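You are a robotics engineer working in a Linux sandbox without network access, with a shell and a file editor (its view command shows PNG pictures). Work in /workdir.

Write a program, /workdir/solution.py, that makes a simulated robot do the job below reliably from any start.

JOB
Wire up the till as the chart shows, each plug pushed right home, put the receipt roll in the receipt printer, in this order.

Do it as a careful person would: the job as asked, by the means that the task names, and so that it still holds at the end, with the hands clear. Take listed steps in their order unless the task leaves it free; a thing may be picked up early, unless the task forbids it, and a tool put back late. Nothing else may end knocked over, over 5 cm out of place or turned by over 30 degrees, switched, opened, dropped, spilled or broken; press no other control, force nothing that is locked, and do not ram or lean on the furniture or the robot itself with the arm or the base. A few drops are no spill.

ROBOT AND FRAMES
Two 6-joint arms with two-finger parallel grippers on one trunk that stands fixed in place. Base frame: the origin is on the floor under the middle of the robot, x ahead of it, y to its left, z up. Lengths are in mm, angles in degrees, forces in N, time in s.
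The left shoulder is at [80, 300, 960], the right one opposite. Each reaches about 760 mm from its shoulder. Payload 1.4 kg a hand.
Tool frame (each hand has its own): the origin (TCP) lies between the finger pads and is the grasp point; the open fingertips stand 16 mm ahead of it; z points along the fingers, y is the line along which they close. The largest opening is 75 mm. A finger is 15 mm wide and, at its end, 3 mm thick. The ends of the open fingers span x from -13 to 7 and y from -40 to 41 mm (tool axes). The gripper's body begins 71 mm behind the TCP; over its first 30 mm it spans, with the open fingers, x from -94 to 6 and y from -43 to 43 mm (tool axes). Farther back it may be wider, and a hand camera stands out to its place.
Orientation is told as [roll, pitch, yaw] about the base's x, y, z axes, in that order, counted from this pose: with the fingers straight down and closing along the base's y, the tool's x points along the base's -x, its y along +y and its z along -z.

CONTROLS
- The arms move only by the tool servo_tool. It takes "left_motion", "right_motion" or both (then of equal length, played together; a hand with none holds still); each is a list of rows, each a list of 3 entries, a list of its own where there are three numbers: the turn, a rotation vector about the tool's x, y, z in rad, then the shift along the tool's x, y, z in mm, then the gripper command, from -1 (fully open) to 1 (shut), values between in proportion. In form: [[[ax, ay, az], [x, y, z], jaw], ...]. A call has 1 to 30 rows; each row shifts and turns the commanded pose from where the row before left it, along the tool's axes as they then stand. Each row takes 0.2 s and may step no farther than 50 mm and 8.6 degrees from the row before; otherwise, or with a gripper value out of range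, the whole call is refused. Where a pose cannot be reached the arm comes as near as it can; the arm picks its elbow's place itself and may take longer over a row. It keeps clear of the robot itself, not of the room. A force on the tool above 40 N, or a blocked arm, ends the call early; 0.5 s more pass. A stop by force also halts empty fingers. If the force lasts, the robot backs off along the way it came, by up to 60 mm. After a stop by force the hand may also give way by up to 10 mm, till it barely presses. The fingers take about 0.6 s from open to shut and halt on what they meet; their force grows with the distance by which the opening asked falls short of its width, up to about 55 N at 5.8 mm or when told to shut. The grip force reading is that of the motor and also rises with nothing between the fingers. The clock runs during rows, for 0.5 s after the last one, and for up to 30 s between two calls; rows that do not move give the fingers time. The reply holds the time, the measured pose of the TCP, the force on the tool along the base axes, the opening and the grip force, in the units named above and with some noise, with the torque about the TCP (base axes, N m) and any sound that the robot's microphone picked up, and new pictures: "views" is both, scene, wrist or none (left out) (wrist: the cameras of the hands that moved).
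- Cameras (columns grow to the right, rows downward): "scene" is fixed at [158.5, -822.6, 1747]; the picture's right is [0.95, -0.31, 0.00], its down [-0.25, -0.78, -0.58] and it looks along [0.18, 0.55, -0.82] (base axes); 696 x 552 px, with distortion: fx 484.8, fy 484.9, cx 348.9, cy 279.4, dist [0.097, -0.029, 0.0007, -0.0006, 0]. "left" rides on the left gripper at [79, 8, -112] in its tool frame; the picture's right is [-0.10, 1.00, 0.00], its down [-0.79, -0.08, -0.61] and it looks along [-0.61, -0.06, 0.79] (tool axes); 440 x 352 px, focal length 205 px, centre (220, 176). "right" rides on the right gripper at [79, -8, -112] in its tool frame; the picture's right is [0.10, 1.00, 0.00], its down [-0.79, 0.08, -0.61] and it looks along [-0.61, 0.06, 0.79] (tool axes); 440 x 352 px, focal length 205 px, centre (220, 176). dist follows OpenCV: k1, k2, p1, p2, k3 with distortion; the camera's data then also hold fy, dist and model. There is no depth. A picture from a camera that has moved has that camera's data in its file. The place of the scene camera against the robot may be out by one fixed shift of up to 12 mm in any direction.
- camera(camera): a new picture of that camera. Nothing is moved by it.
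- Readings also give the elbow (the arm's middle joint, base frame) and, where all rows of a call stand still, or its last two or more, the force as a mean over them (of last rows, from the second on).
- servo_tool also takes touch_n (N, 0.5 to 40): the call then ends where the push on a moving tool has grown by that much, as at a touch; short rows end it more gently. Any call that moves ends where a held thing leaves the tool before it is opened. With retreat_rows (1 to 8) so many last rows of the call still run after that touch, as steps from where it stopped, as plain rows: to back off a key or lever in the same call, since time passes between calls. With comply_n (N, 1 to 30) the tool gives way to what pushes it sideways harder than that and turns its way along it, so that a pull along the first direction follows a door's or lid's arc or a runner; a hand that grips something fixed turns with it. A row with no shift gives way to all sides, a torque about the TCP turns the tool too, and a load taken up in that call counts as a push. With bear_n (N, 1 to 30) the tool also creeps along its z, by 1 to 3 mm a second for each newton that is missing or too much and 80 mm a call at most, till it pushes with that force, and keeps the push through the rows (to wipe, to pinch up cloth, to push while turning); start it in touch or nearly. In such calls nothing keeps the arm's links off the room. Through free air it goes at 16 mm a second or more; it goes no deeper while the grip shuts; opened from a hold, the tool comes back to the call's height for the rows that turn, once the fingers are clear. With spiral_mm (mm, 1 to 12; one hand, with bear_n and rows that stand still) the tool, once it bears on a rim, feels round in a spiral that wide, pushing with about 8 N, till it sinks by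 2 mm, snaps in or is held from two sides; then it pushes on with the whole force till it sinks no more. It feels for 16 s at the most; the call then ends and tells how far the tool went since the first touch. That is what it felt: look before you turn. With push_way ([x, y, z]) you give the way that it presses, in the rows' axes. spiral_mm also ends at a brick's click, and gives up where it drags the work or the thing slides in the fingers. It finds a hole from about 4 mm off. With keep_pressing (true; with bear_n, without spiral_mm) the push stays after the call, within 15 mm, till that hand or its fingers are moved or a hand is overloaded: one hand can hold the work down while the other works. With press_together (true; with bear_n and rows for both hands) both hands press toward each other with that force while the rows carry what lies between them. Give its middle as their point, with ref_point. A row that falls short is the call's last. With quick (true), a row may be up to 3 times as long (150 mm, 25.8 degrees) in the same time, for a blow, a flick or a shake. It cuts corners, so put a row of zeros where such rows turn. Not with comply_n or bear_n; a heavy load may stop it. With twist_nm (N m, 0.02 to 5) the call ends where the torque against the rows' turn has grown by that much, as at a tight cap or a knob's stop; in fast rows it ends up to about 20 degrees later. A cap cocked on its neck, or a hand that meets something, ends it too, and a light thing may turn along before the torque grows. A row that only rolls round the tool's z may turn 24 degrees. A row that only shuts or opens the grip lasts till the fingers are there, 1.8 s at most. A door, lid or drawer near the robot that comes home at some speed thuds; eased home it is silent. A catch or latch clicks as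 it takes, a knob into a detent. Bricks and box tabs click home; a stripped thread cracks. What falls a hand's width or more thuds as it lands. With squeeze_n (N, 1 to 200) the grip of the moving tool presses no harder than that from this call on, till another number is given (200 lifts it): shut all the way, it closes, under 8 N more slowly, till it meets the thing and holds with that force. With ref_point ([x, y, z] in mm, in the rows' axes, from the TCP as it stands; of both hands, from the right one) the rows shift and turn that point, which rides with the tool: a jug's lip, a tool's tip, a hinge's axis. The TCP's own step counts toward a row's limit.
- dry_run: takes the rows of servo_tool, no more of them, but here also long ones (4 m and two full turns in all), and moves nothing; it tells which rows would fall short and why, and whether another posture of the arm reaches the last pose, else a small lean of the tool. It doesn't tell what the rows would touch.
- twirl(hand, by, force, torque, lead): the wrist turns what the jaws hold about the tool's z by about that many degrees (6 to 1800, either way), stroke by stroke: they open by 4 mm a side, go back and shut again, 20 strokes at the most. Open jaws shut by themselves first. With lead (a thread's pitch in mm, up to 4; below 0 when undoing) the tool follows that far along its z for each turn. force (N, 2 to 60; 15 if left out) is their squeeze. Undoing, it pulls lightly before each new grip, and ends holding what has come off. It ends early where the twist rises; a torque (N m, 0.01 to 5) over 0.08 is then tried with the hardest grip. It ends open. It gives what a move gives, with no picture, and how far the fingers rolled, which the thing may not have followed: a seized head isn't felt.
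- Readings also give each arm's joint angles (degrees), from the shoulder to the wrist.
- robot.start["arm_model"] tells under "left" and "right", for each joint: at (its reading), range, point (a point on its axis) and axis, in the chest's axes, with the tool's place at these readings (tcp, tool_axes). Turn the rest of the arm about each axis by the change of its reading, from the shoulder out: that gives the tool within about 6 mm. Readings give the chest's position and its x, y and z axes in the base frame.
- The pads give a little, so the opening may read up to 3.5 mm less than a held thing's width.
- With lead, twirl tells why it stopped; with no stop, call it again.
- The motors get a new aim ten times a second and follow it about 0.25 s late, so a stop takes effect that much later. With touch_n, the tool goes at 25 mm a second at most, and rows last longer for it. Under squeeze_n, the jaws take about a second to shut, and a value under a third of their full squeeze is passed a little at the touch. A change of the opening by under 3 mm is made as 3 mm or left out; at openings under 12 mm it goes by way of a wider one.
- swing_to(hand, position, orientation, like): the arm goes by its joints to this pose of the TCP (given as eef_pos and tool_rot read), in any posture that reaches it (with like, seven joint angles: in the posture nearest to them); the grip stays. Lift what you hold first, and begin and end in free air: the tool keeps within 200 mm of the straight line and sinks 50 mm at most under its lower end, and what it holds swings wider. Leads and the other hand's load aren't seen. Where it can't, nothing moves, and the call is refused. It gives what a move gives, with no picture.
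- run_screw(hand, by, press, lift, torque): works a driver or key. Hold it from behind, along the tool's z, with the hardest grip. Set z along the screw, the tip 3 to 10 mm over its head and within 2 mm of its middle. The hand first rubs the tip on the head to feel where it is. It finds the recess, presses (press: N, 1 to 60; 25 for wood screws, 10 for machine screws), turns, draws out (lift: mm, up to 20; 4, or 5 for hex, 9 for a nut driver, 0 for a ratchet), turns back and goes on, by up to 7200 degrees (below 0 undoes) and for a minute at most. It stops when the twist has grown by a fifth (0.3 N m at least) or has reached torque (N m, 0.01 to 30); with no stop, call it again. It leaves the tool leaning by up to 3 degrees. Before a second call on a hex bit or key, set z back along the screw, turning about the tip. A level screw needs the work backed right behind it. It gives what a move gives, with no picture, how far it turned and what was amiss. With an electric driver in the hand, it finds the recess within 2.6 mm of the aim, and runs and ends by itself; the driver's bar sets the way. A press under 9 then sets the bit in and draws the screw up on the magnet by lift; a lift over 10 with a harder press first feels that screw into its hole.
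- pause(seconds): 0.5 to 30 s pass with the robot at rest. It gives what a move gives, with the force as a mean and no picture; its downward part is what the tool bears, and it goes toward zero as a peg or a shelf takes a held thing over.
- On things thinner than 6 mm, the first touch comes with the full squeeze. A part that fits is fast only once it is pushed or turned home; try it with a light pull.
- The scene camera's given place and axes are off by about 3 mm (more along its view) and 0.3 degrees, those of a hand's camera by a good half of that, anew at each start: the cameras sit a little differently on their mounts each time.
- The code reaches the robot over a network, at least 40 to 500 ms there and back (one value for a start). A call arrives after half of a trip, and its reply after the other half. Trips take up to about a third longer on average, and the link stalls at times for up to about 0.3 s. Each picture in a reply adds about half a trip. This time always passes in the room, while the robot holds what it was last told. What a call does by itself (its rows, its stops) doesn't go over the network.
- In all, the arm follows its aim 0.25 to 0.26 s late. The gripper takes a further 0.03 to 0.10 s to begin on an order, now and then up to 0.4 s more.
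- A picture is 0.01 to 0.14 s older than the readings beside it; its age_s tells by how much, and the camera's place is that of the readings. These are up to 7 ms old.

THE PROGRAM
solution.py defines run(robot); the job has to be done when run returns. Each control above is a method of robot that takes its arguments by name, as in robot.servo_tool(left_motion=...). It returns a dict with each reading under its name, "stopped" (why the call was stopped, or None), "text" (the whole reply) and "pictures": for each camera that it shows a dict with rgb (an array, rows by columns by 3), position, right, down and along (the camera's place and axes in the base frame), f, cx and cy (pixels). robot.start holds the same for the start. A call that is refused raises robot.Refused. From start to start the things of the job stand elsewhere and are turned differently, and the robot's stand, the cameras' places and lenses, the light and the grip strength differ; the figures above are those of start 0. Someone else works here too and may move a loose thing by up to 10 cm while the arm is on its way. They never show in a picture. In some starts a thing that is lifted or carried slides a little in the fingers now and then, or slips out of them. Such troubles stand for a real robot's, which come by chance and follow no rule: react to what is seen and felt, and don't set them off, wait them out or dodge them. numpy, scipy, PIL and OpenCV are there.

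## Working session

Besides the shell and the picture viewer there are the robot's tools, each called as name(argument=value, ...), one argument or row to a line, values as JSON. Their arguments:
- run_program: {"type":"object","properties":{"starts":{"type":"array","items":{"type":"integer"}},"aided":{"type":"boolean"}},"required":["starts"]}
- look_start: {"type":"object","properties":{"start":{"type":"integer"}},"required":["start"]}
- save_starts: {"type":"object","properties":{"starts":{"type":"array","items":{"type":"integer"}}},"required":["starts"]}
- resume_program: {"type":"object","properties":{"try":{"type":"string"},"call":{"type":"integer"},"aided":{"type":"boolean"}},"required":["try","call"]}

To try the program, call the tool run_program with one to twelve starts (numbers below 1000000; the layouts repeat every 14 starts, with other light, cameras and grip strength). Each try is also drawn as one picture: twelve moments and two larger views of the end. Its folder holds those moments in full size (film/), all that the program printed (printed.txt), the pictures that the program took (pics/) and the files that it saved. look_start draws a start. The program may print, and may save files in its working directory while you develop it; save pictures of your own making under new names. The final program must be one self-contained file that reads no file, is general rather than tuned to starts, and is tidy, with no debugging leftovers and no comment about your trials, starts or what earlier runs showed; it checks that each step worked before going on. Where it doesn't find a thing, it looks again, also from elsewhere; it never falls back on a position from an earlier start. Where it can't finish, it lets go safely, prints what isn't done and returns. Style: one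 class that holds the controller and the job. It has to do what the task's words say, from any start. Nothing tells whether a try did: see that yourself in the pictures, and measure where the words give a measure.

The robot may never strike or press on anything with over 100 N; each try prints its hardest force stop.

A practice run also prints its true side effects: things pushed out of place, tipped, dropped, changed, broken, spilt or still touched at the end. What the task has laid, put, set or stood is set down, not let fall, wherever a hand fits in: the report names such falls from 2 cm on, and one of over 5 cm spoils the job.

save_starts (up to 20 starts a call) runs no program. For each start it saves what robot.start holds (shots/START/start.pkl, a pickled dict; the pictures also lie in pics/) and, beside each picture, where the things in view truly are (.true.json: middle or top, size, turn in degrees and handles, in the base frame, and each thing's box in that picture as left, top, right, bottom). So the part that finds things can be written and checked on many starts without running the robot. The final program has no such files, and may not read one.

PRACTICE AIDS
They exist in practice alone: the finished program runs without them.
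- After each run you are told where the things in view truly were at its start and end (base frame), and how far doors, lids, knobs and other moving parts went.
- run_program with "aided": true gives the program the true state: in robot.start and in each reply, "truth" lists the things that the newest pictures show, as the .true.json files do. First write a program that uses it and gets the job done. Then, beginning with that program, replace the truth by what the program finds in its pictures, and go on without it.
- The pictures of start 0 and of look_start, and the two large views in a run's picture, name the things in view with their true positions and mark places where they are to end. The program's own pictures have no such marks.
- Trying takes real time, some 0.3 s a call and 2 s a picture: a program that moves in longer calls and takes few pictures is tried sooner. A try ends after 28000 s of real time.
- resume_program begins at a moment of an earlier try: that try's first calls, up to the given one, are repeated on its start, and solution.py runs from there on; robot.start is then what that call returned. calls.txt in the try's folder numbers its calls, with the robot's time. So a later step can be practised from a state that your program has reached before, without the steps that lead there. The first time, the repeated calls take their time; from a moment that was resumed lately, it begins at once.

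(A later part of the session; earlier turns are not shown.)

View /workdir/pics/show.png

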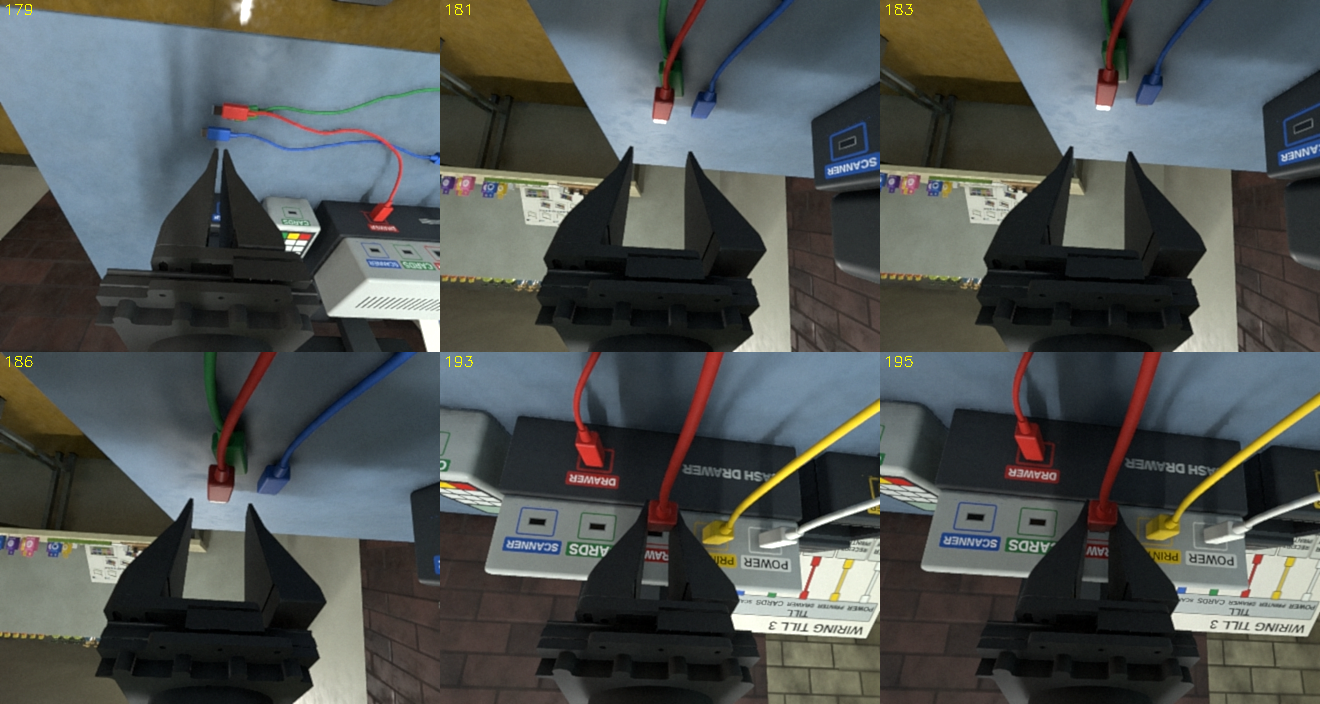

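```bash
cd /workdir && ls && wc -l src/*.py && cp -r src src_v6 && cat src/f_job.py
```

```text
__pycache__
build.sh
dev
pics
runs
shots
solution.py
src
src_v1
src_v2
src_v3
src_v4
src_v5
start0
   289 src/a_model.py
    90 src/b_scene.py
   147 src/c_marks.py
   220 src/d_plugs.py
   412 src/e_core.py
   774 src/f_job.py
  1932 total
    # ------------------------------------------------------------ finding the things

    def find_till(self):
        """Place the till roughly from whole pictures, then exactly from its sockets."""
        pictures = self.robot.start["pictures"]
        for _ in range(3):
            views = [make_view(pictures[name]) for name in ("left", "right", "scene")]
            for view, arm in zip(views, self.arms):
                self.mask_gripper(view, arm)
            for place in rough_places(views)[:2]:
                self.rough = self.till = place
                for arm in self.arms:
                    self.lock_on(arm)
                if self.fixes:
                    return
            pictures = {name: self.robot.camera(camera=name)["pictures"][name] for name in pictures}
        raise Setback("the till was not found")

    def lock_on(self, arm):
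        """Look at the sockets from several sides, to learn how this arm truly stands to them."""
        middle = np.clip(0.6 * self.hand(arm)[1, 3] - 20, -200, 60)
        arm.opening, seen = 3, 0
        for x, aside, z, yaw, tilt in ((-130, 0, 175, 0, 30), (-100, -40, 115, -25, 40), (-100, 40, 115, 25, 40),
                                       (-190, 0, 175, 0, 40), (-170, -100, 175, 15, 45), (-230, -60, 150, -10, 50)):
            pose = frame((x, middle + aside, z), hand_axes(yaw, tilt))
            if seen < 3 and (seen or z > 140) and self.reaches(arm, [pose]):
                try:
                    self.travel(arm, pose, z)
                    seen += self.look(arm).marks > 1
                except Setback:
                    continue
        arm.ready, arm.rest = seen > 1, arm.joints
        if self.fixes:
            self.park(arm)

    def arms_for(self, *points):
        """The arms that can work, each with the cost of using it at these points, the best first."""
        costs = [(sum(abs(carry(self.till, point)[1] - arm.points[0][1]) for point in points) / 60 + 2 * arm.parked, arm)
                 for arm in self.arms if arm.ready]
        return sorted(costs, key=lambda item: item[0])

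    def look_at(self, point, yaw=0.0):
        """Look down on a point of the table and note what lies there."""
        for (tilt, ahead), (_, arm) in product(((0, 15), (20, 70), (40, 170)), self.arms_for(point)):
            for way in (yaw, self.bearing(arm, point)):
                place = np.r_[point[:2], 165] - euler(yaw=way)[:, 0] * ahead
                pose = frame(np.minimum(place, [-110, 400, 165]), hand_axes(way, tilt))
                if pose[0, 3] > place[0] - 35 and self.clearances(arm, [pose], 3)[0] > 20 and self.reaches(arm, [pose]):
                    self.turn_to(arm)
                    arm.opening = 3
                    self.travel(arm, pose)
                    return self.note_table(self.look(arm))

    def note_table(self, view):
        """Bring the list of loose plugs, the roll's place and the map of litter up to date."""
        roll = spot_roll(view)
        if roll and (self.roll is None or roll.share > 0.6):
            self.roll = SimpleNamespace(kind="roll", pose=roll.pose)
        plugged = [plug for plug in self.plugs if plug.socket]
        covered = [carry(plug.pose, parts_of(plug.kind)[0] * [1.5, 1, 1]) for plug in plugged]
        if self.roll:
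            covered.append(carry(self.roll.pose, parts_of("roll")[0] * 1.15))
        shown, paints, found = read_table(view, covered)
        loose = [SimpleNamespace(kind=colour, pose=fit.pose, socket=None, share=fit.share, fresh=True)
                 for colour, fit in found]
        for plug in self.plugs:
            around = carry(plug.pose, lattice([-20, 0, 20], [-12, 12], [0])[:, :, 0])
            if not (plug.socket or sample(shown.astype(np.float32), grid_cells(around)).min() > 0.5):
                plug.share *= 0.9
                loose.append(plug)
        self.plugs = plugged
        for plug in sorted(loose, key=lambda plug: -plug.share):
            alike = [other for other in self.plugs if other.kind == plug.kind]
            if len(alike) < 2 and all(other.socket or distance(other.pose, plug.pose) > 25 for other in alike):
                self.plugs.append(plug)
        for colour, paint in paints.items():
            others = np.max([other for other in paints.values() if other is not paint], 0)
            bare = shown & ((cv2.dilate(others, np.ones((5, 5))) < 0.5) | (paint > 0.5))  # no other lead can hide it there
            self.litter[colour][bare] = paint[bare] > 0.5

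    def search(self, found, near=None):
        """Look over the table from one place after another until found() holds."""
        places = [(-130, 280, 0), (-130, -20, 0), (-130, -280, 0), (-130, -500, 0), (-90, 400, -20),
                  (-190, 130, 20), (-70, 130, -20), (-190, -380, -20), (-70, -150, 20), (-60, -570, 25)]
        for x, y, yaw in places if near is None else sorted(places, key=lambda place: abs(place[1] - near[1])):
            if found():
                break
            self.look_at(np.array([x, y, 0.0]), yaw)
        return found()

    def review(self, plug):
        """Look at a plug again that may have moved; True if that was needed."""
        if plug.fresh:
            return False
        plug.fresh = True
        self.look_at(plug.pose[:3, 3])
        return True

    def loose_ends(self, colour):
        return [plug for plug in self.plugs if plug.kind == colour and not plug.socket]

    def under_loop(self, point):
        """How much a point is under a lead that hangs between two sockets, from 0 to 1."""
        ends = Counter(plug.kind for plug in self.plugs if plug.socket)
        apart = min([box_distance(point, *loop_of(colour)) for colour in ends if ends[colour] == 2], default=np.inf)
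        return np.clip(1 - apart / 55, 0, 1)

    # ------------------------------------------------------------ choosing how to take a plug

    def litter_at(self, plug, pose, xs, ys):
        """How much of these points round a plug's pose is covered by other leads."""
        cells = grid_cells(carry(lying(plug.kind, *pose[:2, 3], heading(pose)), lattice(xs, ys, [0])[:, :, 0]))
        return np.max([sample(paint, cells) for colour, paint in self.litter.items() if colour != plug.kind], 0).mean()

    def strain(self, pose):
        """The cost of working at a pose where the nearer arm is folded tight or stretched far."""
        reach = min(np.linalg.norm(carry(self.till, pose[:3, 3])[:2] - arm.points[0][:2]) for arm in self.arms)
        return max(0, 270 - reach, 0.7 * (reach - 570))

    def grips(self, plug, pose, arm, options):
        """Those of the options (cost, grip) that this arm can use on a plug at this pose, the best first."""
        (width, height), boxes, rated = girth(plug.kind, pose), self.obstacles(arm), []
        others = np.array([other.pose[:3, 3] for other in self.plugs if other is not plug] + [BAY])
        for cost, grip in options:
            hand, xs = grip_pose(plug.kind, pose, grip), grip.slide + np.r_[-6:13:3]
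            beside = np.linspace(width / 2 + 2, (width + grip.room) / 2 + 5, 6)
            litter = self.litter_at(plug, pose, xs, np.r_[-beside, beside]) * is_loose(pose)
            if litter > 0.035 and not grip.lift and self.boldness < 3:
                continue  # the fingers would pinch another lead
            cost += litter * (30 if grip.lift else 100) + self.litter_at(plug, pose, xs, [-4, 0, 4]) * 60
            cost += 12 * (np.linalg.norm(others - (hand @ arm.mount)[:3, 3], axis=1).min() < 45)
            highest = grip.lift + (width + grip.room / 2) * abs(hand[:3, 1] @ pose[:3, 1 + (not on_side(pose))])
            cost += 3 * max(0, highest + 5 - height)
            cost += 40 * self.under_loop(pose[:3, 3]) + 10 * self.under_loop((hand @ arm.mount)[:3, 3])
            rated.append((cost + 4 * self.boldness * self.dice.random(), grip, hand))
        for cost, grip, hand in sorted(rated, key=lambda item: item[0]):
            way = [hand, shifted(hand, [0, 0, 30]), self.hover(hand)]
            if self.clearances(arm, way, width + grip.room, boxes=boxes).min() > 4 and self.reaches(arm, way):
                if self.joints_for(arm, hand)[2] > PICKING_ELBOW:
                    yield cost, grip

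    @staticmethod
    def hover(hand):
        """The pose from which the hand comes down to a grip: above and behind it, and off the devices' faces."""
        return shifted(hand, hand[:3, 0] * [27, 27, 0] + [-np.clip(hand[0, 3] + 60, 0, 25), 0, 70])

    def stand_off(self, arm, socket, in_hand):
        """The hand's pose before a socket, if possible with the held plug seen against a plain face; or None."""
        for depth, above in ((-40, -19 if socket.startswith("till") else 5), (-25, 12), (-15, 35)):
            pose = seated(socket, depth, (0, above)) @ inverse(in_hand)
            if self.reaches(arm, [pose]):
                return pose

    def seat_cost(self, arm, socket, kind, in_hand):
        """How tight it is for this arm to push a plug home that it holds like this; None if it cannot."""
        way = [pose @ inverse(in_hand) for pose in (seated(socket), seated(socket, -16), seated(socket, -10, (0, 25)))]
        joints = self.joints_for(arm, way[0])
        if (joints is None or joints[2] < PUSHING_ELBOW or not self.reaches(arm, way, joints)
                or self.stand_off(arm, socket, in_hand) is None):
            return None
        pushing = joints + self.give(arm, joints, 24 * AHEAD, tip_of(kind, in_hand))
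        clearance = self.clearances(arm, way, breadth(kind, in_hand)).min()
        if clearance > 4 and ((arm.limits[0] < pushing) & (pushing < arm.limits[1])).all():
            return max(0, 9.5 - clearance) + max(0, 75 - joints[2]) / 6

    def holds(self, arm, socket, pose):
        """The grips on a plug at this pose with which this arm can push it home in a socket, as (cost, grip)."""
        kind, found = SOCKETS[socket][0], []
        for group in HOLDS:
            for tilt, lean, slide in [] if found and not self.boldness else group:
                grip = Grip(tilt, lean + roll_of(pose), 0, 22, slide, 0)
                cost = self.seat_cost(arm, socket, kind, clamped(grip_pose(kind, pose, grip), pose))
                if cost is not None:
                    found.append((cost + abs(tilt - 43) / 2 + abs(slide + 3) / 2, grip))
        return found

    def in_reach(self, socket):
        """Whether a plug can go straight from the table to this socket."""
        return any(self.holds(arm, socket, lying(SOCKETS[socket][0], -150, 0, 0)) for arm in self.arms if arm.ready)

    def plan_grip(self, plug, pose, socket):
        """The best (cost, arm, grip) to take a plug at this pose straight to a socket, or None."""
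        if on_side(pose):
            return None
        roll, plans = roll_of(pose), []
        leans = roll + np.array([0, 9, -9] + [-np.copysign(16, roll)] * int(abs(roll) > 20))
        to_serve = [SOCKETS[name][1] for name in self.open_sockets() if SOCKETS[name][0] == plug.kind]
        for arm_cost, arm in self.arms_for(pose[:3, 3], *to_serve):
            if plans and arm_cost > plans[0][0]:
                break
            options = self.holds(arm, socket, pose)
            if is_loose(pose):  # it lines itself up, so the hand may be turned a little
                options = [(cost + abs(lean - 0.65 * roll) / 2 + abs(skew) / 4 + abs(22 - abs(lean) / 2 - room) / 5
                            + 6 * bool(lean), grip._replace(lean=lean, skew=skew, room=room))
                           for (cost, grip), lean, skew, room in product(options, leans, (0, 12, -12), (22, 12))]
            plans += [(arm_cost + cost, arm, grip) for cost, grip in islice(self.grips(plug, pose, arm, options), 1)]
        return min(plans, key=lambda plan: plan[0], default=None)

    def anchor(self, plug):
        """Where a plug's lead is fast, if its other end is in a socket."""
        return next((carry(other.pose, (-27, 0, 0)) for other in self.plugs
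                     if other.kind == plug.kind and other.socket and other is not plug), None)

    def free_places(self, plug, near):
        """Poses on the open table, near this one, to which a plug's lead lets it go, the best first.

        A lead that is fast at its other end twists the less, the straighter it runs."""
        rated, anchor = [], self.anchor(plug)
        xs = np.unique(np.clip(near[0, 3] + np.array([-100, -50, -25, 0, 25, 50, 100]), -195, -70))
        for x, aside, turning in product(xs, np.r_[-210:211:30], np.r_[-120:121:30]):
            place = lying(plug.kind, x, near[1, 3] + aside, heading(near) + turning)
            cost = distance(place, near) / 10 + abs(turning) / 8
            if anchor is not None:
                way = carry(place, (-27, 0, 0)) - anchor
                if np.linalg.norm(way) > LEAD_LENGTH - 25:
                    continue
                cost += (LEAD_LENGTH - way @ place[:3, 0]) / (5 if on_side(plug.pose) else 15)
            cost += 150 * self.litter_at(plug, place, np.r_[-24:31:6], np.r_[-24:25:4]) + self.strain(place)
            cost += 40 * self.under_loop(place[:3, 3]) + max(0, TABLE_FRONT + 25 - carry(place, (-110, 0, 0))[0]) / 2
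            rated.append((cost, place))
        return [place for _, place in sorted(rated, key=lambda item: item[0])]

    def landing(self, arm, kind, in_hand, place, roll):
        """The hand's pose that sets a plug down at a place with this roll, or None if the arm cannot do that."""
        hand, width = place @ frame(axes=euler(roll)) @ inverse(in_hand), PLUG[kind][1]
        corners = np.vstack([carry(in_hand, parts_of(kind)[0]), *finger_corners(width)])
        hand = shifted(hand, [0, 0, -carry(hand, corners)[:, 2].min()])
        way = [hand, shifted(hand, [0, 0, 25] - 30 * hand[:3, 2])]
        if (self.under_loop(carry(hand, (-10, 0, -90))) < 0.8 and self.clearances(arm, way, width + 4).min() > 2
                and self.reaches(arm, way)):
            return hand

    def plan_shift(self, plug, socket):
        """How to move a plug to a place from where it can be taken for a socket: (arm, grip, place, roll), or None.

        A plug that lies on its side is set down tipped so far that it falls flat."""
        roll, rolls, tilts, height = roll_of(plug.pose), [0], (35, 20, 0), girth(plug.kind, plug.pose)[1]
        if on_side(plug.pose):
            roll, rolls, tilts = roll - np.copysign(90, roll), np.copysign([35, 145], roll), (0,)
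        options = [(abs(grip.tilt - 20) / 10 + abs(grip.lean * np.cos(np.radians(grip.skew)) - 0.7 * roll) / 3
                    + abs((grip.skew + 90) % 180 - 90) / 5 + (22 - grip.room) / 5 + grip.lift / 2, grip)
                   for grip in map(Grip._make, product(tilts, (0, 10, -10, 18, -18, 26, -26, 34, -34),
< truncated lines 266-502 >
...socket, plug.pose = socket, seated(socket)
                self.let_go(arm)
                return True
            depth, *aside = self.nose(arm) - SOCKETS[socket][1]
            if np.hypot(*aside) > 4.5 or (force[0] > 20 and depth < first + 1.5):
                break
        return False

    def draw_back(self, arm):
        """Pull the held plug straight off the nearest socket, no harder than needed."""
        socket, pops = min(SOCKETS, key=lambda name: np.linalg.norm(SOCKETS[name][1] - self.nose(arm))), self.pops
        for force in (2, 5, 9, 14, 20, 26):
            depth, *aside = self.nose(arm) - SOCKETS[socket][1]
            if depth > -4 and np.hypot(*aside) < 25:
                self.press(arm, self.seating(arm, socket, depth - 6, aside if force == 2 else (0, 0.5)), -force * AHEAD)
        self.pops = pops
        if depth > -15 and np.hypot(*aside) < 25:
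            self.follow(arm, [self.seating(arm, socket, -25, (0, 3))], 8)

    def inspect(self, plug, view):
        """How far a plug stands out of its socket in this view; infinite if it is not seen there."""
        home = seated(plug.socket)
        fit = best_fit(fit_outline(view, shifted(home, -out * AHEAD), plug.kind, spread(2.5, 0.7, 0.5, 1, 1.5, 1.5), (4, 2.5, 1.5))
                       for out in (0, 4, 8))
        return home[0, 3] - fit.pose[0, 3] if fit.share > 0.4 else np.inf

    def stands_out(self, plug):
        """How far a plug stands out of its socket; if it seems to, it is looked at from other sides too."""
        outs, place = [], plug.pose[:3, 3]
        for (_, arm), (yaw, tilt) in product(self.arms_for(place), INSPECTIONS):
            pose = frame(place + euler(yaw=yaw) @ [-60, 0, 0] + [0, 0, 85], hand_axes(yaw, tilt))
            if self.clearances(arm, [pose], 50)[0] > 12 and self.reaches(arm, [pose]):
                self.turn_to(arm)
                arm.opening = 50
                self.travel(arm, pose, 160)
                outs.append(self.inspect(plug, self.look(arm)))
                if outs[-1] < HOME_WITHIN or len(outs) == 3:
                    break
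        return min(outs, default=0)

    def take_seated(self, plug, bound_for):
        """Grip a plug that sits in a socket, so as to push it home in that or another; gives the arm that has it."""
        known, socket, plug.socket = self.plugs, plug.socket, None
        try:
            plan = self.plan_grip(plug, plug.pose, bound_for)
            if not plan:
                raise Setback(f"the plug in the {socket} socket cannot be gripped")
            self.pick(plan[1], plug, plan[2])
        except Setback:
            self.plugs, plug.socket, plug.pose = known, socket, seated(socket)
            raise
        return plan[1]

    def check_plugs(self):
        """Look at every plug that should be home; push in one that stands out, and forget one that is gone."""
        pops = self.pops
        for plug in sorted((plug for plug in self.plugs if plug.socket), key=lambda plug: -plug.pose[1, 3]):
            out, socket = self.stands_out(plug), plug.socket
            if out == np.inf and self.pops:
                self.plugs = [other for other in self.plugs if other is not plug]
            elif HOME_WITHIN < out < np.inf:
                plug.pose = shifted(plug.pose, -out * AHEAD)
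                arm = self.take_seated(plug, socket)
                if not self.push_home(arm, socket):
                    self.draw_back(arm)
                    self.plug_in(arm, socket)
        self.pops -= pops

    def lay_anew(self, plug):
        """Pull out a lead whose free end cannot be had, lay it out afresh and plug it in again."""
        socket, arm = plug.socket, self.take_seated(plug, plug.socket)
        self.draw_back(arm)
        self.plug_in(arm, self.lay_out(arm, socket))

    def move_over(self, plug, socket):
        """Take a plug by its corners, which only a socket lets the fingers do, and move it to another socket."""
        origin, arm = plug.socket, self.take_seated(plug, socket)
        plug.known = True  # the socket has placed it in the fingers more exactly than a picture would
        self.draw_back(arm)
        try:
            self.plug_in(arm, socket)
        except Setback:
            self.plug_in(arm, origin)
            raise

    # ------------------------------------------------------------ the wiring, step by step

    def choose_order(self):
        """Change the order of the leads where the arms stand awkwardly to the devices."""
        holds = [self.holds(arm, "receipt printer", lying("yellow", -150, 0, 0)) for arm in self.arms if arm.ready]
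        if all(grip.tilt < 30 for _, grip in sum(holds, [])):
            self.order[:2] = "white", "yellow"  # a hand that comes straight down passes inside the white loop
        if not self.in_reach("scanner"):
            self.order[3:] = "blue", "green"  # that leaves a socket free for a stopover

    def open_sockets(self):
        """The sockets that still lack a plug, in the order to serve them: lead by lead, and the lower one first."""
        sockets = set(SOCKETS) - {plug.socket for plug in self.plugs}
        return sorted(sockets, key=lambda name: (self.order.index(SOCKETS[name][0]), SOCKETS[name][1][2]))

    def stopover(self, socket):
        """The nearest free socket of the same shape, where a plug can be taken afresh for one that is out of reach."""
        colour, place, _ = SOCKETS[socket]
        alike = [name for name in self.open_sockets() if HOLE[SOCKETS[name][0]] == HOLE[colour] and self.in_reach(name)]
        return min(alike, key=lambda name: np.linalg.norm(SOCKETS[name][1] - place), default=None)

    def advance(self, socket, target):
        """Bring a loose plug for a socket to the target socket, or nearer to that; False if none can be had."""
        plans = [(self.plan_grip(plug, plug.pose, target), plug) for plug in self.loose_ends(SOCKETS[socket][0])]
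        plans.sort(key=lambda item: item[0][0] if item[0] else 50 + 40 * self.under_loop(item[1].pose[:3, 3]))
        plan, plug = plans[0]
        if self.review(plug):
            return True
        if not (plan and (is_plain(plan[2]) or self.boldness)) and self.shift([plug for _, plug in plans], target):
            self.setbacks[socket] += 0.5
            return True
        if plan:
            _, arm, grip = plan
            self.pick(arm, plug, grip)
            self.plug_in(arm, self.lay_out(arm, target) if self.anchor(plug) is None else target)
        return bool(plan)

    def work_on(self, socket):
        """Take the next step toward having a plug in this socket."""
        colour, place, _ = SOCKETS[socket]
        fast, target = [plug for plug in self.plugs if plug.kind == colour and plug.socket], socket
        if not self.in_reach(socket):
            target = self.stopover(socket) if fast else fellow(socket)
            if len(fast) == 2 or not target:
                return self.move_over(min(fast, key=lambda plug: distance(plug.pose, seated(socket))), socket)
        stuck = fast and self.setbacks[socket] > 5 * (1 + self.setbacks[colour])
        if stuck or not (self.search(lambda: self.loose_ends(colour), place) and self.advance(socket, target)):
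            self.plugs = [plug for plug in self.plugs if plug.socket or plug.kind != colour]
            if not fast:
                raise Setback(f"no {colour} plug is within reach")
            self.setbacks.update([colour, socket])
            self.lay_anew(fast[0])

    def attempt(self, name, step, *arguments):
        """Try a step, and tell whether it went through; after each setback, its choices are varied more boldly."""
        self.boldness = min(int(self.setbacks[name]), 3)
        try:
            step(*arguments)
        except (Setback, np.linalg.LinAlgError) as setback:
            self.setbacks[name] += 1
            self.recover(setback)
            return False
        return True

    def recover(self, setback):
        """After a setback, leave the hands empty and off the table."""
        print(f"Setback: {setback}.")
        for arm in self.arms:
            for step in [self.unload] * 4 + [self.let_go]:
                with suppress(Setback):
                    step(arm)
                    break

    def unload(self, arm):
        """Set down what is still in a hand."""
        thing = arm.held
        if thing and arm.width < 2.5:
            thing.pose, arm.held = shifted(thing.pose, (self.hand(arm) - thing.pose)[:3, 3] * [1, 1, 0]), None
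            self.roll = None if thing is self.roll else self.roll
        if not arm.held:
            if self.hand(arm)[2, 3] < 60:
                self.let_go(arm)
            return
        thing.width = arm.width
        if thing is self.roll:
            self.set_roll_down(arm, thing.pose)
        else:
            self.draw_back(arm)
            anchored = self.anchor(thing) is not None and is_loose(thing.pose)
            places = self.free_places(thing, thing.pose if anchored else self.hand(arm) @ self.in_hand(arm))
            self.lay_down(arm, places, 90 * (abs(self.in_hand(arm)[1, 1]) < 0.7))

    def wire_up(self):
        """Serve the sockets one by one; the plugs are checked at the end, and when one may have come out."""
        checked = False
        while True:
            sockets = [socket for socket in self.open_sockets() if self.setbacks[socket] < PATIENCE]
            if (self.pops or not (sockets or checked)) and self.setbacks["check"] < PATIENCE:
                checked = self.attempt("check", self.check_plugs)
            elif sockets:
                checked = False
                self.setbacks[sockets[0]] += 0.1
                self.attempt(sockets[0], self.work_on, sockets[0])
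            else:
                return

    # ------------------------------------------------------------ the roll

    def roll_landing(self, arm, in_hand, place):
        """The hand's pose that lays the roll at a place, or None if the arm cannot do that."""
        for skew, tilt in product((0, 180), (22, 35, 10, 45, 0)):
            axes = hand_axes(heading(place) + skew, tilt)
            hand = frame(place[:3, 3] - axes @ in_hand[:3, 3], axes)
            if self.reaches(arm, [hand, shifted(hand, [0, 0, 80])]):
                return hand

    def plan_roll_grip(self):
        """The arm and the grip with which to take the roll by its end faces."""
        pose = self.roll.pose
        for (_, arm), skew, tilt in product(self.arms_for(pose[:3, 3], BAY), (0, 180), (22, 35, 10, 0)):
            grip = Grip(tilt, 0, skew, FULL_OPENING - ROLL_WIDTH, 0, 5)
            hand = grip_pose("roll", pose, grip)
            if (self.clearances(arm, [hand], FULL_OPENING, boxes=self.obstacles(arm)[:-1])[0] > 3
                    and self.reaches(arm, [hand, self.hover(hand)])
                    and self.roll_landing(arm, clamped(hand, pose), frame(BAY)) is not None):
                return arm, grip
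        self.roll = None
        raise Setback("the roll lies out of reach")

    def take_roll(self):
        """Grip the roll, after a look that tells whether it is still there; gives the arm that has it."""
        roll, (arm, grip) = self.roll, self.plan_roll_grip()
        self.turn_to(arm)
        arm.opening = FULL_OPENING
        self.travel(arm, self.hover(grip_pose("roll", roll.pose, grip)), 140)
        for height in (35, 0):
            view, self.roll = self.look(arm), None
            fit = fit_outline(view, roll.pose, "roll", spread(5, 5, 2, 0.5, 0.5, 6), (9, 5, 3, 2))
            if fit.share < 0.4 or distance(fit.pose, roll.pose) > 15:
                self.note_table(view)
                raise Setback("the roll is not where it was")
            self.roll, roll.pose = roll, fit.pose
            self.follow(arm, [shifted(grip_pose("roll", roll.pose, grip), [0, 0, height + 10])], 12)
            self.settle(arm, shifted(grip_pose("roll", roll.pose, grip), [0, 0, height]), DOWN, 3, 2)
        self.set_jaws(arm, 0, squeeze_n=25)
        if abs(arm.width - ROLL_WIDTH) > 5:
            self.roll = None
            raise Setback("the fingers missed the roll")
        self.note_grip(arm, roll)
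        return arm

    def set_roll_down(self, arm, place):
        """Carry the held roll over a place, lower it until it lies there, and let go."""
        def landing(height):
            hand = self.roll_landing(arm, self.in_hand(arm), place)
            if hand is None:
                raise Setback("the roll's place is out of reach")
            return shifted(hand, [0, 0, height])

        self.travel(arm, landing(55), 125)
        self.look(arm)
        self.settle(arm, landing(45), DOWN, 3, 3)
        self.look(arm)
        self.follow(arm, [landing(10)], 10)
        self.follow(arm, [landing(-4)], 4)
        self.let_go(arm, 10)

    def check_bay(self):
        """Look whether the roll lies in the printer."""
        for (_, arm), tilt in product(self.arms_for(BAY), (22, 35, 45)):
            pose = frame(BAY + [-15, 0, 75], hand_axes(0, tilt))
            if self.reaches(arm, [pose]):
                self.turn_to(arm)
                arm.opening = FULL_OPENING
                self.travel(arm, pose, 135)
                view = self.look(arm)
                fit = best_fit(fit_outline(view, frame(BAY + [x, 0, 0]), "roll", spread(5, 8, 2, 0.5, 0.5, 8), (9, 5, 3, 2))
                               for x in (0, -10, 10))
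                if fit.share > 0.45 and (abs(fit.pose[:3, 3] - BAY) < [20, 30, 12]).all():
                    self.roll_loaded = True
                    return
        self.roll = None
        raise Setback("the roll is not in the printer")

    def load_roll(self):
        if self.search(lambda: self.roll, BAY):
            self.set_roll_down(self.take_roll(), frame(BAY))
        self.check_bay()

    # ------------------------------------------------------------ the whole job

    def run(self):
        self.attempt("till", self.find_till)
        if any(arm.ready for arm in self.arms):
            self.choose_order()
            self.attempt("search", self.search, lambda: len(self.plugs) == len(SOCKETS))
            self.wire_up()
            while not (self.open_sockets() or self.roll_loaded) and self.setbacks["roll"] < PATIENCE:
                self.attempt("roll", self.load_roll)
            if self.pops:
                self.wire_up()
            for arm in self.arms * 2:
                self.attempt("park", self.park, arm)
        wired = [plug.socket for plug in self.plugs if plug.socket and SOCKETS[plug.socket][0] == plug.kind]
        undone = [f"the {socket} socket lacks its plug" for socket in SOCKETS if socket not in wired]
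        undone += [] if self.roll_loaded else ["the roll is not in the printer"]
        print("Not done: " + "; ".join(undone) + "." if undone else "The till is wired up and the roll is in the printer.")


def run(robot):
    TillJob(robot).run()
```

```bash
cd /workdir && sed -n 262,506p src/f_job.py
```

```text
        self.look_at(plug.pose[:3, 3])
        raise Setback(f"a {plug.kind} plug is not where it was")

    def close_in(self, arm, plug, grip):
        """Bring the open fingers round a plug on the table, looking as they come nearer."""
        def above(height):
            return shifted(grip_pose(plug.kind, plug.pose, grip), [0, 0, height])

        self.travel(arm, self.hover(above(0)), 130)
        fit = fit_lying(self.look(arm), plug.pose, plug.kind, (0, 30, -30), ((0, 0), (6, 0), (-6, 0), (0, 6), (0, -6)), 16)
        if fit.share < 0.45:
            self.lose(plug)
        planned, plug.pose, plug.fresh = plug.pose, fit.pose, True
        if distance(fit.pose, planned) > 12 or (fit.pose[:3, 0] @ planned[:3, 0] < 0.96):
            raise Setback(f"a {plug.kind} plug has moved")
        if abs(roll_of(fit.pose) - roll_of(planned)) % 165 > 15 or abs(fit.pose[2, 0] - planned[2, 0]) > 0.15:
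            raise Setback(f"a {plug.kind} plug lies tipped")
        self.follow(arm, [above(28)], 15)
        self.settle(arm, above(20), DOWN, 3, 2)
        fit = fit_outline(self.look(arm), plug.pose, plug.kind, spread(1.5, 2, 1.5, 0.5, 0.5, 2), (6, 3, 2, 1.5))
        if fit.share < 0.15:
            self.lose(plug)
        if fit.share > 0.4:
            plug.pose = fit.pose
        self.settle(arm, above(0), DOWN, 1.8, 3, beyond=2.5 * (is_loose(plug.pose) and not grip.lift))

    def pick(self, arm, plug, grip, squarely=True):
        """Grip a plug, gently at first: the fingers' opening tells whether they have it alone, and by which faces."""
        self.turn_to(arm)
        arm.opening = girth(plug.kind, plug.pose)[0] + grip.room
        self.close_in(arm, plug, grip)
        self.set_jaws(arm, 0, squeeze_n=12)
        width, height = breadth(plug.kind, clamped(self.hand(arm), plug.pose)), girth(plug.kind, plug.pose)[1]
        if arm.width < (width + 1.5 if squarely else np.hypot(width, height) - 1.5):
            self.set_jaws(arm, 0, squeeze_n=200)
            if abs(arm.width + 1 - width) < 1:
                return self.note_grip(arm, plug)
            if abs(arm.width + 1 - height) < 0.7:
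                plug.pose = lying(plug.kind, *plug.pose[:2, 3], heading(plug.pose), roll_of(plug.pose) + 90)
                raise Setback(f"a {plug.kind} plug lies on another face than it seemed to")
            if not squarely and (grip.slide == BY_THE_CORD or arm.width > min(width, height) - 2):
                return self.note_grip(arm, plug)
        plug.fresh = False
        raise Setback(f"the fingers missed a {plug.kind} plug")

    def note_grip(self, arm, thing):
        thing.gripped = inverse(nudged(arm.mount, self.errors[arm.errors][9:])) @ clamped(self.hand(arm), thing.pose)
        arm.held, thing.in_camera, thing.width = thing, thing.gripped, arm.width
        thing.sightings, thing.known, thing.cant = [], False, 0
        for plug in self.plugs:
            plug.fresh = False

    def slack_pull(self, arm):
        """The shift toward its other end that keeps the held plug's lead slack as it is lifted."""
        anchor = self.anchor(arm.held)
        way = np.zeros(3) if anchor is None else (anchor - self.hand(arm)[:3, 3]) * [1, 1, 0]
        return way * max(0, 1 - 0.77 * LEAD_LENGTH / max(np.linalg.norm(way), 1))

    def lay_down(self, arm, places, roll):
        """Set the held plug down at the first of these places that the arm can reach, or else just as it is turned."""
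        plug = arm.held
        below = self.hand(arm) @ self.in_hand(arm)
        below[0, 3] = np.clip(below[0, 3], TABLE_FRONT + 25, -60)
        for place, roll in [(place, roll) for place in places] + [(below, 0)]:
            hand = self.landing(arm, plug.kind, self.in_hand(arm), place, roll)
            if hand is not None:
                self.travel(arm, shifted(hand, [0, 0, 22]), 45, self.slack_pull(arm))
                self.follow(arm, [shifted(hand, DOWN)], 8)
                return self.let_go(arm)
        raise Setback(f"there is no place for a {plug.kind} plug")

    def let_go(self, arm, room=14):
        """Open the fingers a little and draw the hand away, backward and, as far as the arm reaches, up."""
        thing, hand = arm.held, self.hand(arm)
        if thing and thing.kind != "roll" and not thing.socket:
            thing.pose = hand @ self.in_hand(arm)
        arm.held = None
        self.set_jaws(arm, min(FULL_OPENING, max(arm.opening, arm.width + room)))
        back = shifted(hand, [0, 0, 8] - 25 * hand[:3, 2])
        for way in [back, shifted(back, [0, 0, 30])], [back], [shifted(hand, [-30, 0, 12])]:
            if self.joints_for(arm, way[-1], arm.joints, 2) is not None:
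                return self.follow(arm, way, 12)

    def shift(self, plugs, socket):
        """Move one of these plugs to where it can be taken better; False if there is no way to."""
        for plug in plugs:
            plan = self.plan_shift(plug, socket)
            if plan and not self.review(plug):
                arm, grip, place, roll = plan
                self.pick(arm, plug, grip, squarely=False)
                self.lay_down(arm, [place] + self.free_places(plug, place)[:60], roll)
            if plan:
                return True
        return False

    def laying_way(self, arm, socket, place):
        """The hand's poses that lift the held lead clear and lay it from this place toward a socket, or None.

        A plug that could come to rest on its narrow side is toppled over its broad one, then dragged into line."""
        def holding(x, y, z, yaw, pitch):
            return frame((x, y, z), euler(0, pitch, yaw)) @ frame((72, 0, 0)) @ inverse(self.in_hand(arm))

        hand, (x, y), side = self.hand(arm), place[:2, 3], np.sign(heading(place))
        end, (_, width, height, _, _) = SOCKETS[socket][1][1] + side * 25, PLUG[arm.held.kind]
        for above, yaw, pitch, share in product((35, 10), -side * np.array([45, 20, 0, -25, -50]), (-20, -40), (0, 0.5, 1)):
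            if height < width < 1.3 * height:
                foot = np.array([max(x, -150), y + side * 55])
                stops = [(*foot, HANGING + above), (*foot, HANGING), (*foot + euler(yaw=yaw)[:2, 0] * 60, 280),
                         (x + 20, y + 0.27 * (end - y), 235)]
            else:
                stops = [(x, y + side * 20, HANGING + above), (x, y + side * 20, HANGING), (x, y + 0.27 * (end - y), 250)]
            lifting = min(hand[1, 3] + share * (y - hand[1, 3]) / 2, 290)
            hands = [shifted(hand, [-10, 0, 100]),
                     holding(np.clip(hand[0, 3], -170, -130), lifting, HANGING + above, share * yaw, pitch),
                     *(holding(*stop, yaw, pitch) for stop in stops),
                     holding(x, y + 0.65 * (end - y), 165, yaw, pitch / 2), holding(x / 2 - 75, end, 100, yaw, 0)]
            way = [pose for a, b in zip([hand] + hands, hands) for pose in between(a, b, 40, 8)]
            if all(self.reaches(arm, [pose]) for pose in hands[2:0:-1]) and self.reaches(arm, way, arm.joints):
                clearances = self.clearances(arm, way, arm.width)
                if clearances[:3].min() > -2 and clearances[3:].min() > 12:
                    return hands

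    def lay_out(self, arm, socket):
        """Lift a loose lead clear of the others and lay it so that its far end is easy to take next.

        The best side for that is the right, where no leads hang yet. Gives the socket for the held end:
        this one, unless the far end is much better off with the lead the other way round."""
        plug, rated = arm.held, []
        far = SimpleNamespace(kind=plug.kind, socket=None, share=0.5, fresh=False)
        self.plugs = [other for other in self.plugs if other.kind != plug.kind or other is plug]
        firsts = [socket] + [fellow(socket)] * (self.seat_cost(arm, fellow(socket), plug.kind, self.in_hand(arm)) is not None)
        for first, side, x, slack in product(firsts, (1, -1), (-135, -150, -110, -166, -185), (0, 50, 100)):
            place = lying(plug.kind, x, SOCKETS[first][1][1] + side * (325 + 0.55 * x - slack), side * 70)
            litter = sum(100 * self.litter_at(far, place, np.r_[-40:41:8], np.r_[-wide:wide + 1:3]) for wide in (21, 39))
            cost = (abs(x + 135) / 8 + max(0, -170 - x) + 1.2 * slack + litter
                    + 60 * self.under_loop(place[:3, 3]) + 150 * (side > 0) + 110 * (first != socket))
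            rated.append((cost, first, place))
        for _, first, far.pose in sorted(rated, key=lambda item: item[0]):
            second = fellow(first) if self.in_reach(fellow(first)) else first
            way = self.plan_grip(far, far.pose, second) and self.laying_way(arm, first, far.pose)
            if way:
                self.plugs.append(far)
                arm.parked = False
                self.follow(arm, way[:3], 25)
                self.drive(arm, [], still=12)  # the lead stops swinging
                self.follow(arm, way[3:], 18)
                return first
        return socket

    # ------------------------------------------------------------ plugging in

    def nose(self, arm):
        """Where the tip of the held plug's nose is."""
        return tip_of(arm.held.kind, self.hand(arm) @ self.in_hand(arm))

    def seating(self, arm, socket, depth, offset=(0, 0)):
        """The hand's pose with the held plug's nose so deep in a socket."""
        play = -SIDE_PLAY * np.sin(np.radians(self.bearing(arm, SOCKETS[socket][1])))
        return seated(socket, depth, np.add(offset, (play, 0)), arm.held.cant) @ inverse(self.in_hand(arm))

    def take_bearings(self, arm, socket, before):
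        """Look from a pose before a socket; if no mark shows there, look from higher up as well."""
        if not self.look(arm).marks:
            for aside in (0, -35, 35):
                with suppress(Setback):
                    self.travel(arm, self.seating(arm, socket, -55, (aside, 55)), 0)
                    if self.look(arm).marks > 1:
                        break
            self.travel(arm, before, 0)
            self.look(arm)

    def choose_cant(self, arm, socket):
        """Pitch the held plug against its socket as little as gives the hand room and reach to push it home."""
        for arm.held.cant in (0, 2, -2, 4, -4):
            home = self.seating(arm, socket, None)
            if self.joints_for(arm, home, arm.joints) is not None and self.clearances(arm, [home], arm.width)[0] > 3.5:
                return
        raise Setback(f"a {arm.held.kind} plug sits askew in the fingers")

    def plug_in(self, arm, socket):
        """Carry the held plug to a socket, line it up by sight and push it home."""
        plug, binds = arm.held, 0
        before = self.stand_off(arm, socket, self.in_hand(arm))
        if before is None:
            raise Setback(f"a {plug.kind} plug sits askew in the fingers")
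        self.travel(arm, before, max(SOCKETS[socket][1][2] + 25, 95), self.slack_pull(arm))
        for offset in ((0, 0.5), (0, 0.5), (1.2, 1.5), (-1.2, -0.5), (-1.2, 1.5), (1.2, -0.5)):
            self.take_bearings(arm, socket, before)
            self.settle(arm, self.seating(arm, socket, -10, (0, -2)), AHEAD, 3, 2)
            self.look(arm)
            self.choose_cant(arm, socket)
            self.settle(arm, self.seating(arm, socket, -4, offset), AHEAD, 2, 2)
            self.look(arm)
            self.settle(arm, self.seating(arm, socket, 0, offset), AHEAD, 1.3, 5, beyond=3.5, force=3)
            touch = self.nose(arm)[0]
            if self.push_home(arm, socket, offset):
                return
            if self.nose(arm)[0] < touch + 1.5:
                ray = plug.gripped[:3, 3] / np.linalg.norm(plug.gripped[:3, 3])
                plug.gripped = shifted(plug.gripped, -0.7 * self.nose(arm)[0] * ray)
            else:
                binds += 1
            plug.known = False
            self.draw_back(arm)
            self.follow(arm, [before], 12)
            if binds == 2:
                break
        raise Setback(f"a {plug.kind} plug did not go into the {socket} socket")

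    def push_home(self, arm, socket, offset=(0, 0)):
        """Push with growing force until the plug snaps in, and let go; False if it stands on the socket's rim."""
        plug, first = arm.held, self.nose(arm)[0]
        for force in PUSHES:
            self.press(arm, self.seating(arm, socket, self.nose(arm)[0] + 2.5, offset), force)
            if self.reply["text"].rfind("snap") > self.reply["text"].rfind("pop"):
                if self.reply["stopped"]:  # the hand has backed off, and may have taken the plug along
                    self.press(arm, self.seating(arm, socket, self.nose(arm)[0] + 2.5, offset), PUSHES[1])
                plug.socket, plug.pose = socket, seated(socket)
                self.let_go(arm)
                return True
            depth, *aside = self.nose(arm) - SOCKETS[socket][1]
            if np.hypot(*aside) > 4.5 or (force[0] > 20 and depth < first + 1.5):
                break
        return False

    def draw_back(self, arm):
        """Pull the held plug straight off the nearest socket, no harder than needed."""
        socket, pops = min(SOCKETS, key=lambda name: np.linalg.norm(SOCKETS[name][1] - self.nose(arm))), self.pops
        for force in (2, 5, 9, 14, 20, 26):
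            depth, *aside = self.nose(arm) - SOCKETS[socket][1]
            if depth > -4 and np.hypot(*aside) < 25:
                self.press(arm, self.seating(arm, socket, depth - 6, aside if force == 2 else (0, 0.5)), -force * AHEAD)
        self.pops = pops
        if depth > -15 and np.hypot(*aside) < 25:
            self.follow(arm, [self.seating(arm, socket, -25, (0, 3))], 8)

    def inspect(self, plug, view):
        """How far a plug stands out of its socket in this view; infinite if it is not seen there."""
        home = seated(plug.socket)
        fit = best_fit(fit_outline(view, shifted(home, -out * AHEAD), plug.kind, spread(2.5, 0.7, 0.5, 1, 1.5, 1.5), (4, 2.5, 1.5))
                       for out in (0, 4, 8))
        return home[0, 3] - fit.pose[0, 3] if fit.share > 0.4 else np.inf

    def stands_out(self, plug):
        """How far a plug stands out of its socket; if it seems to, it is looked at from other sides too."""
```

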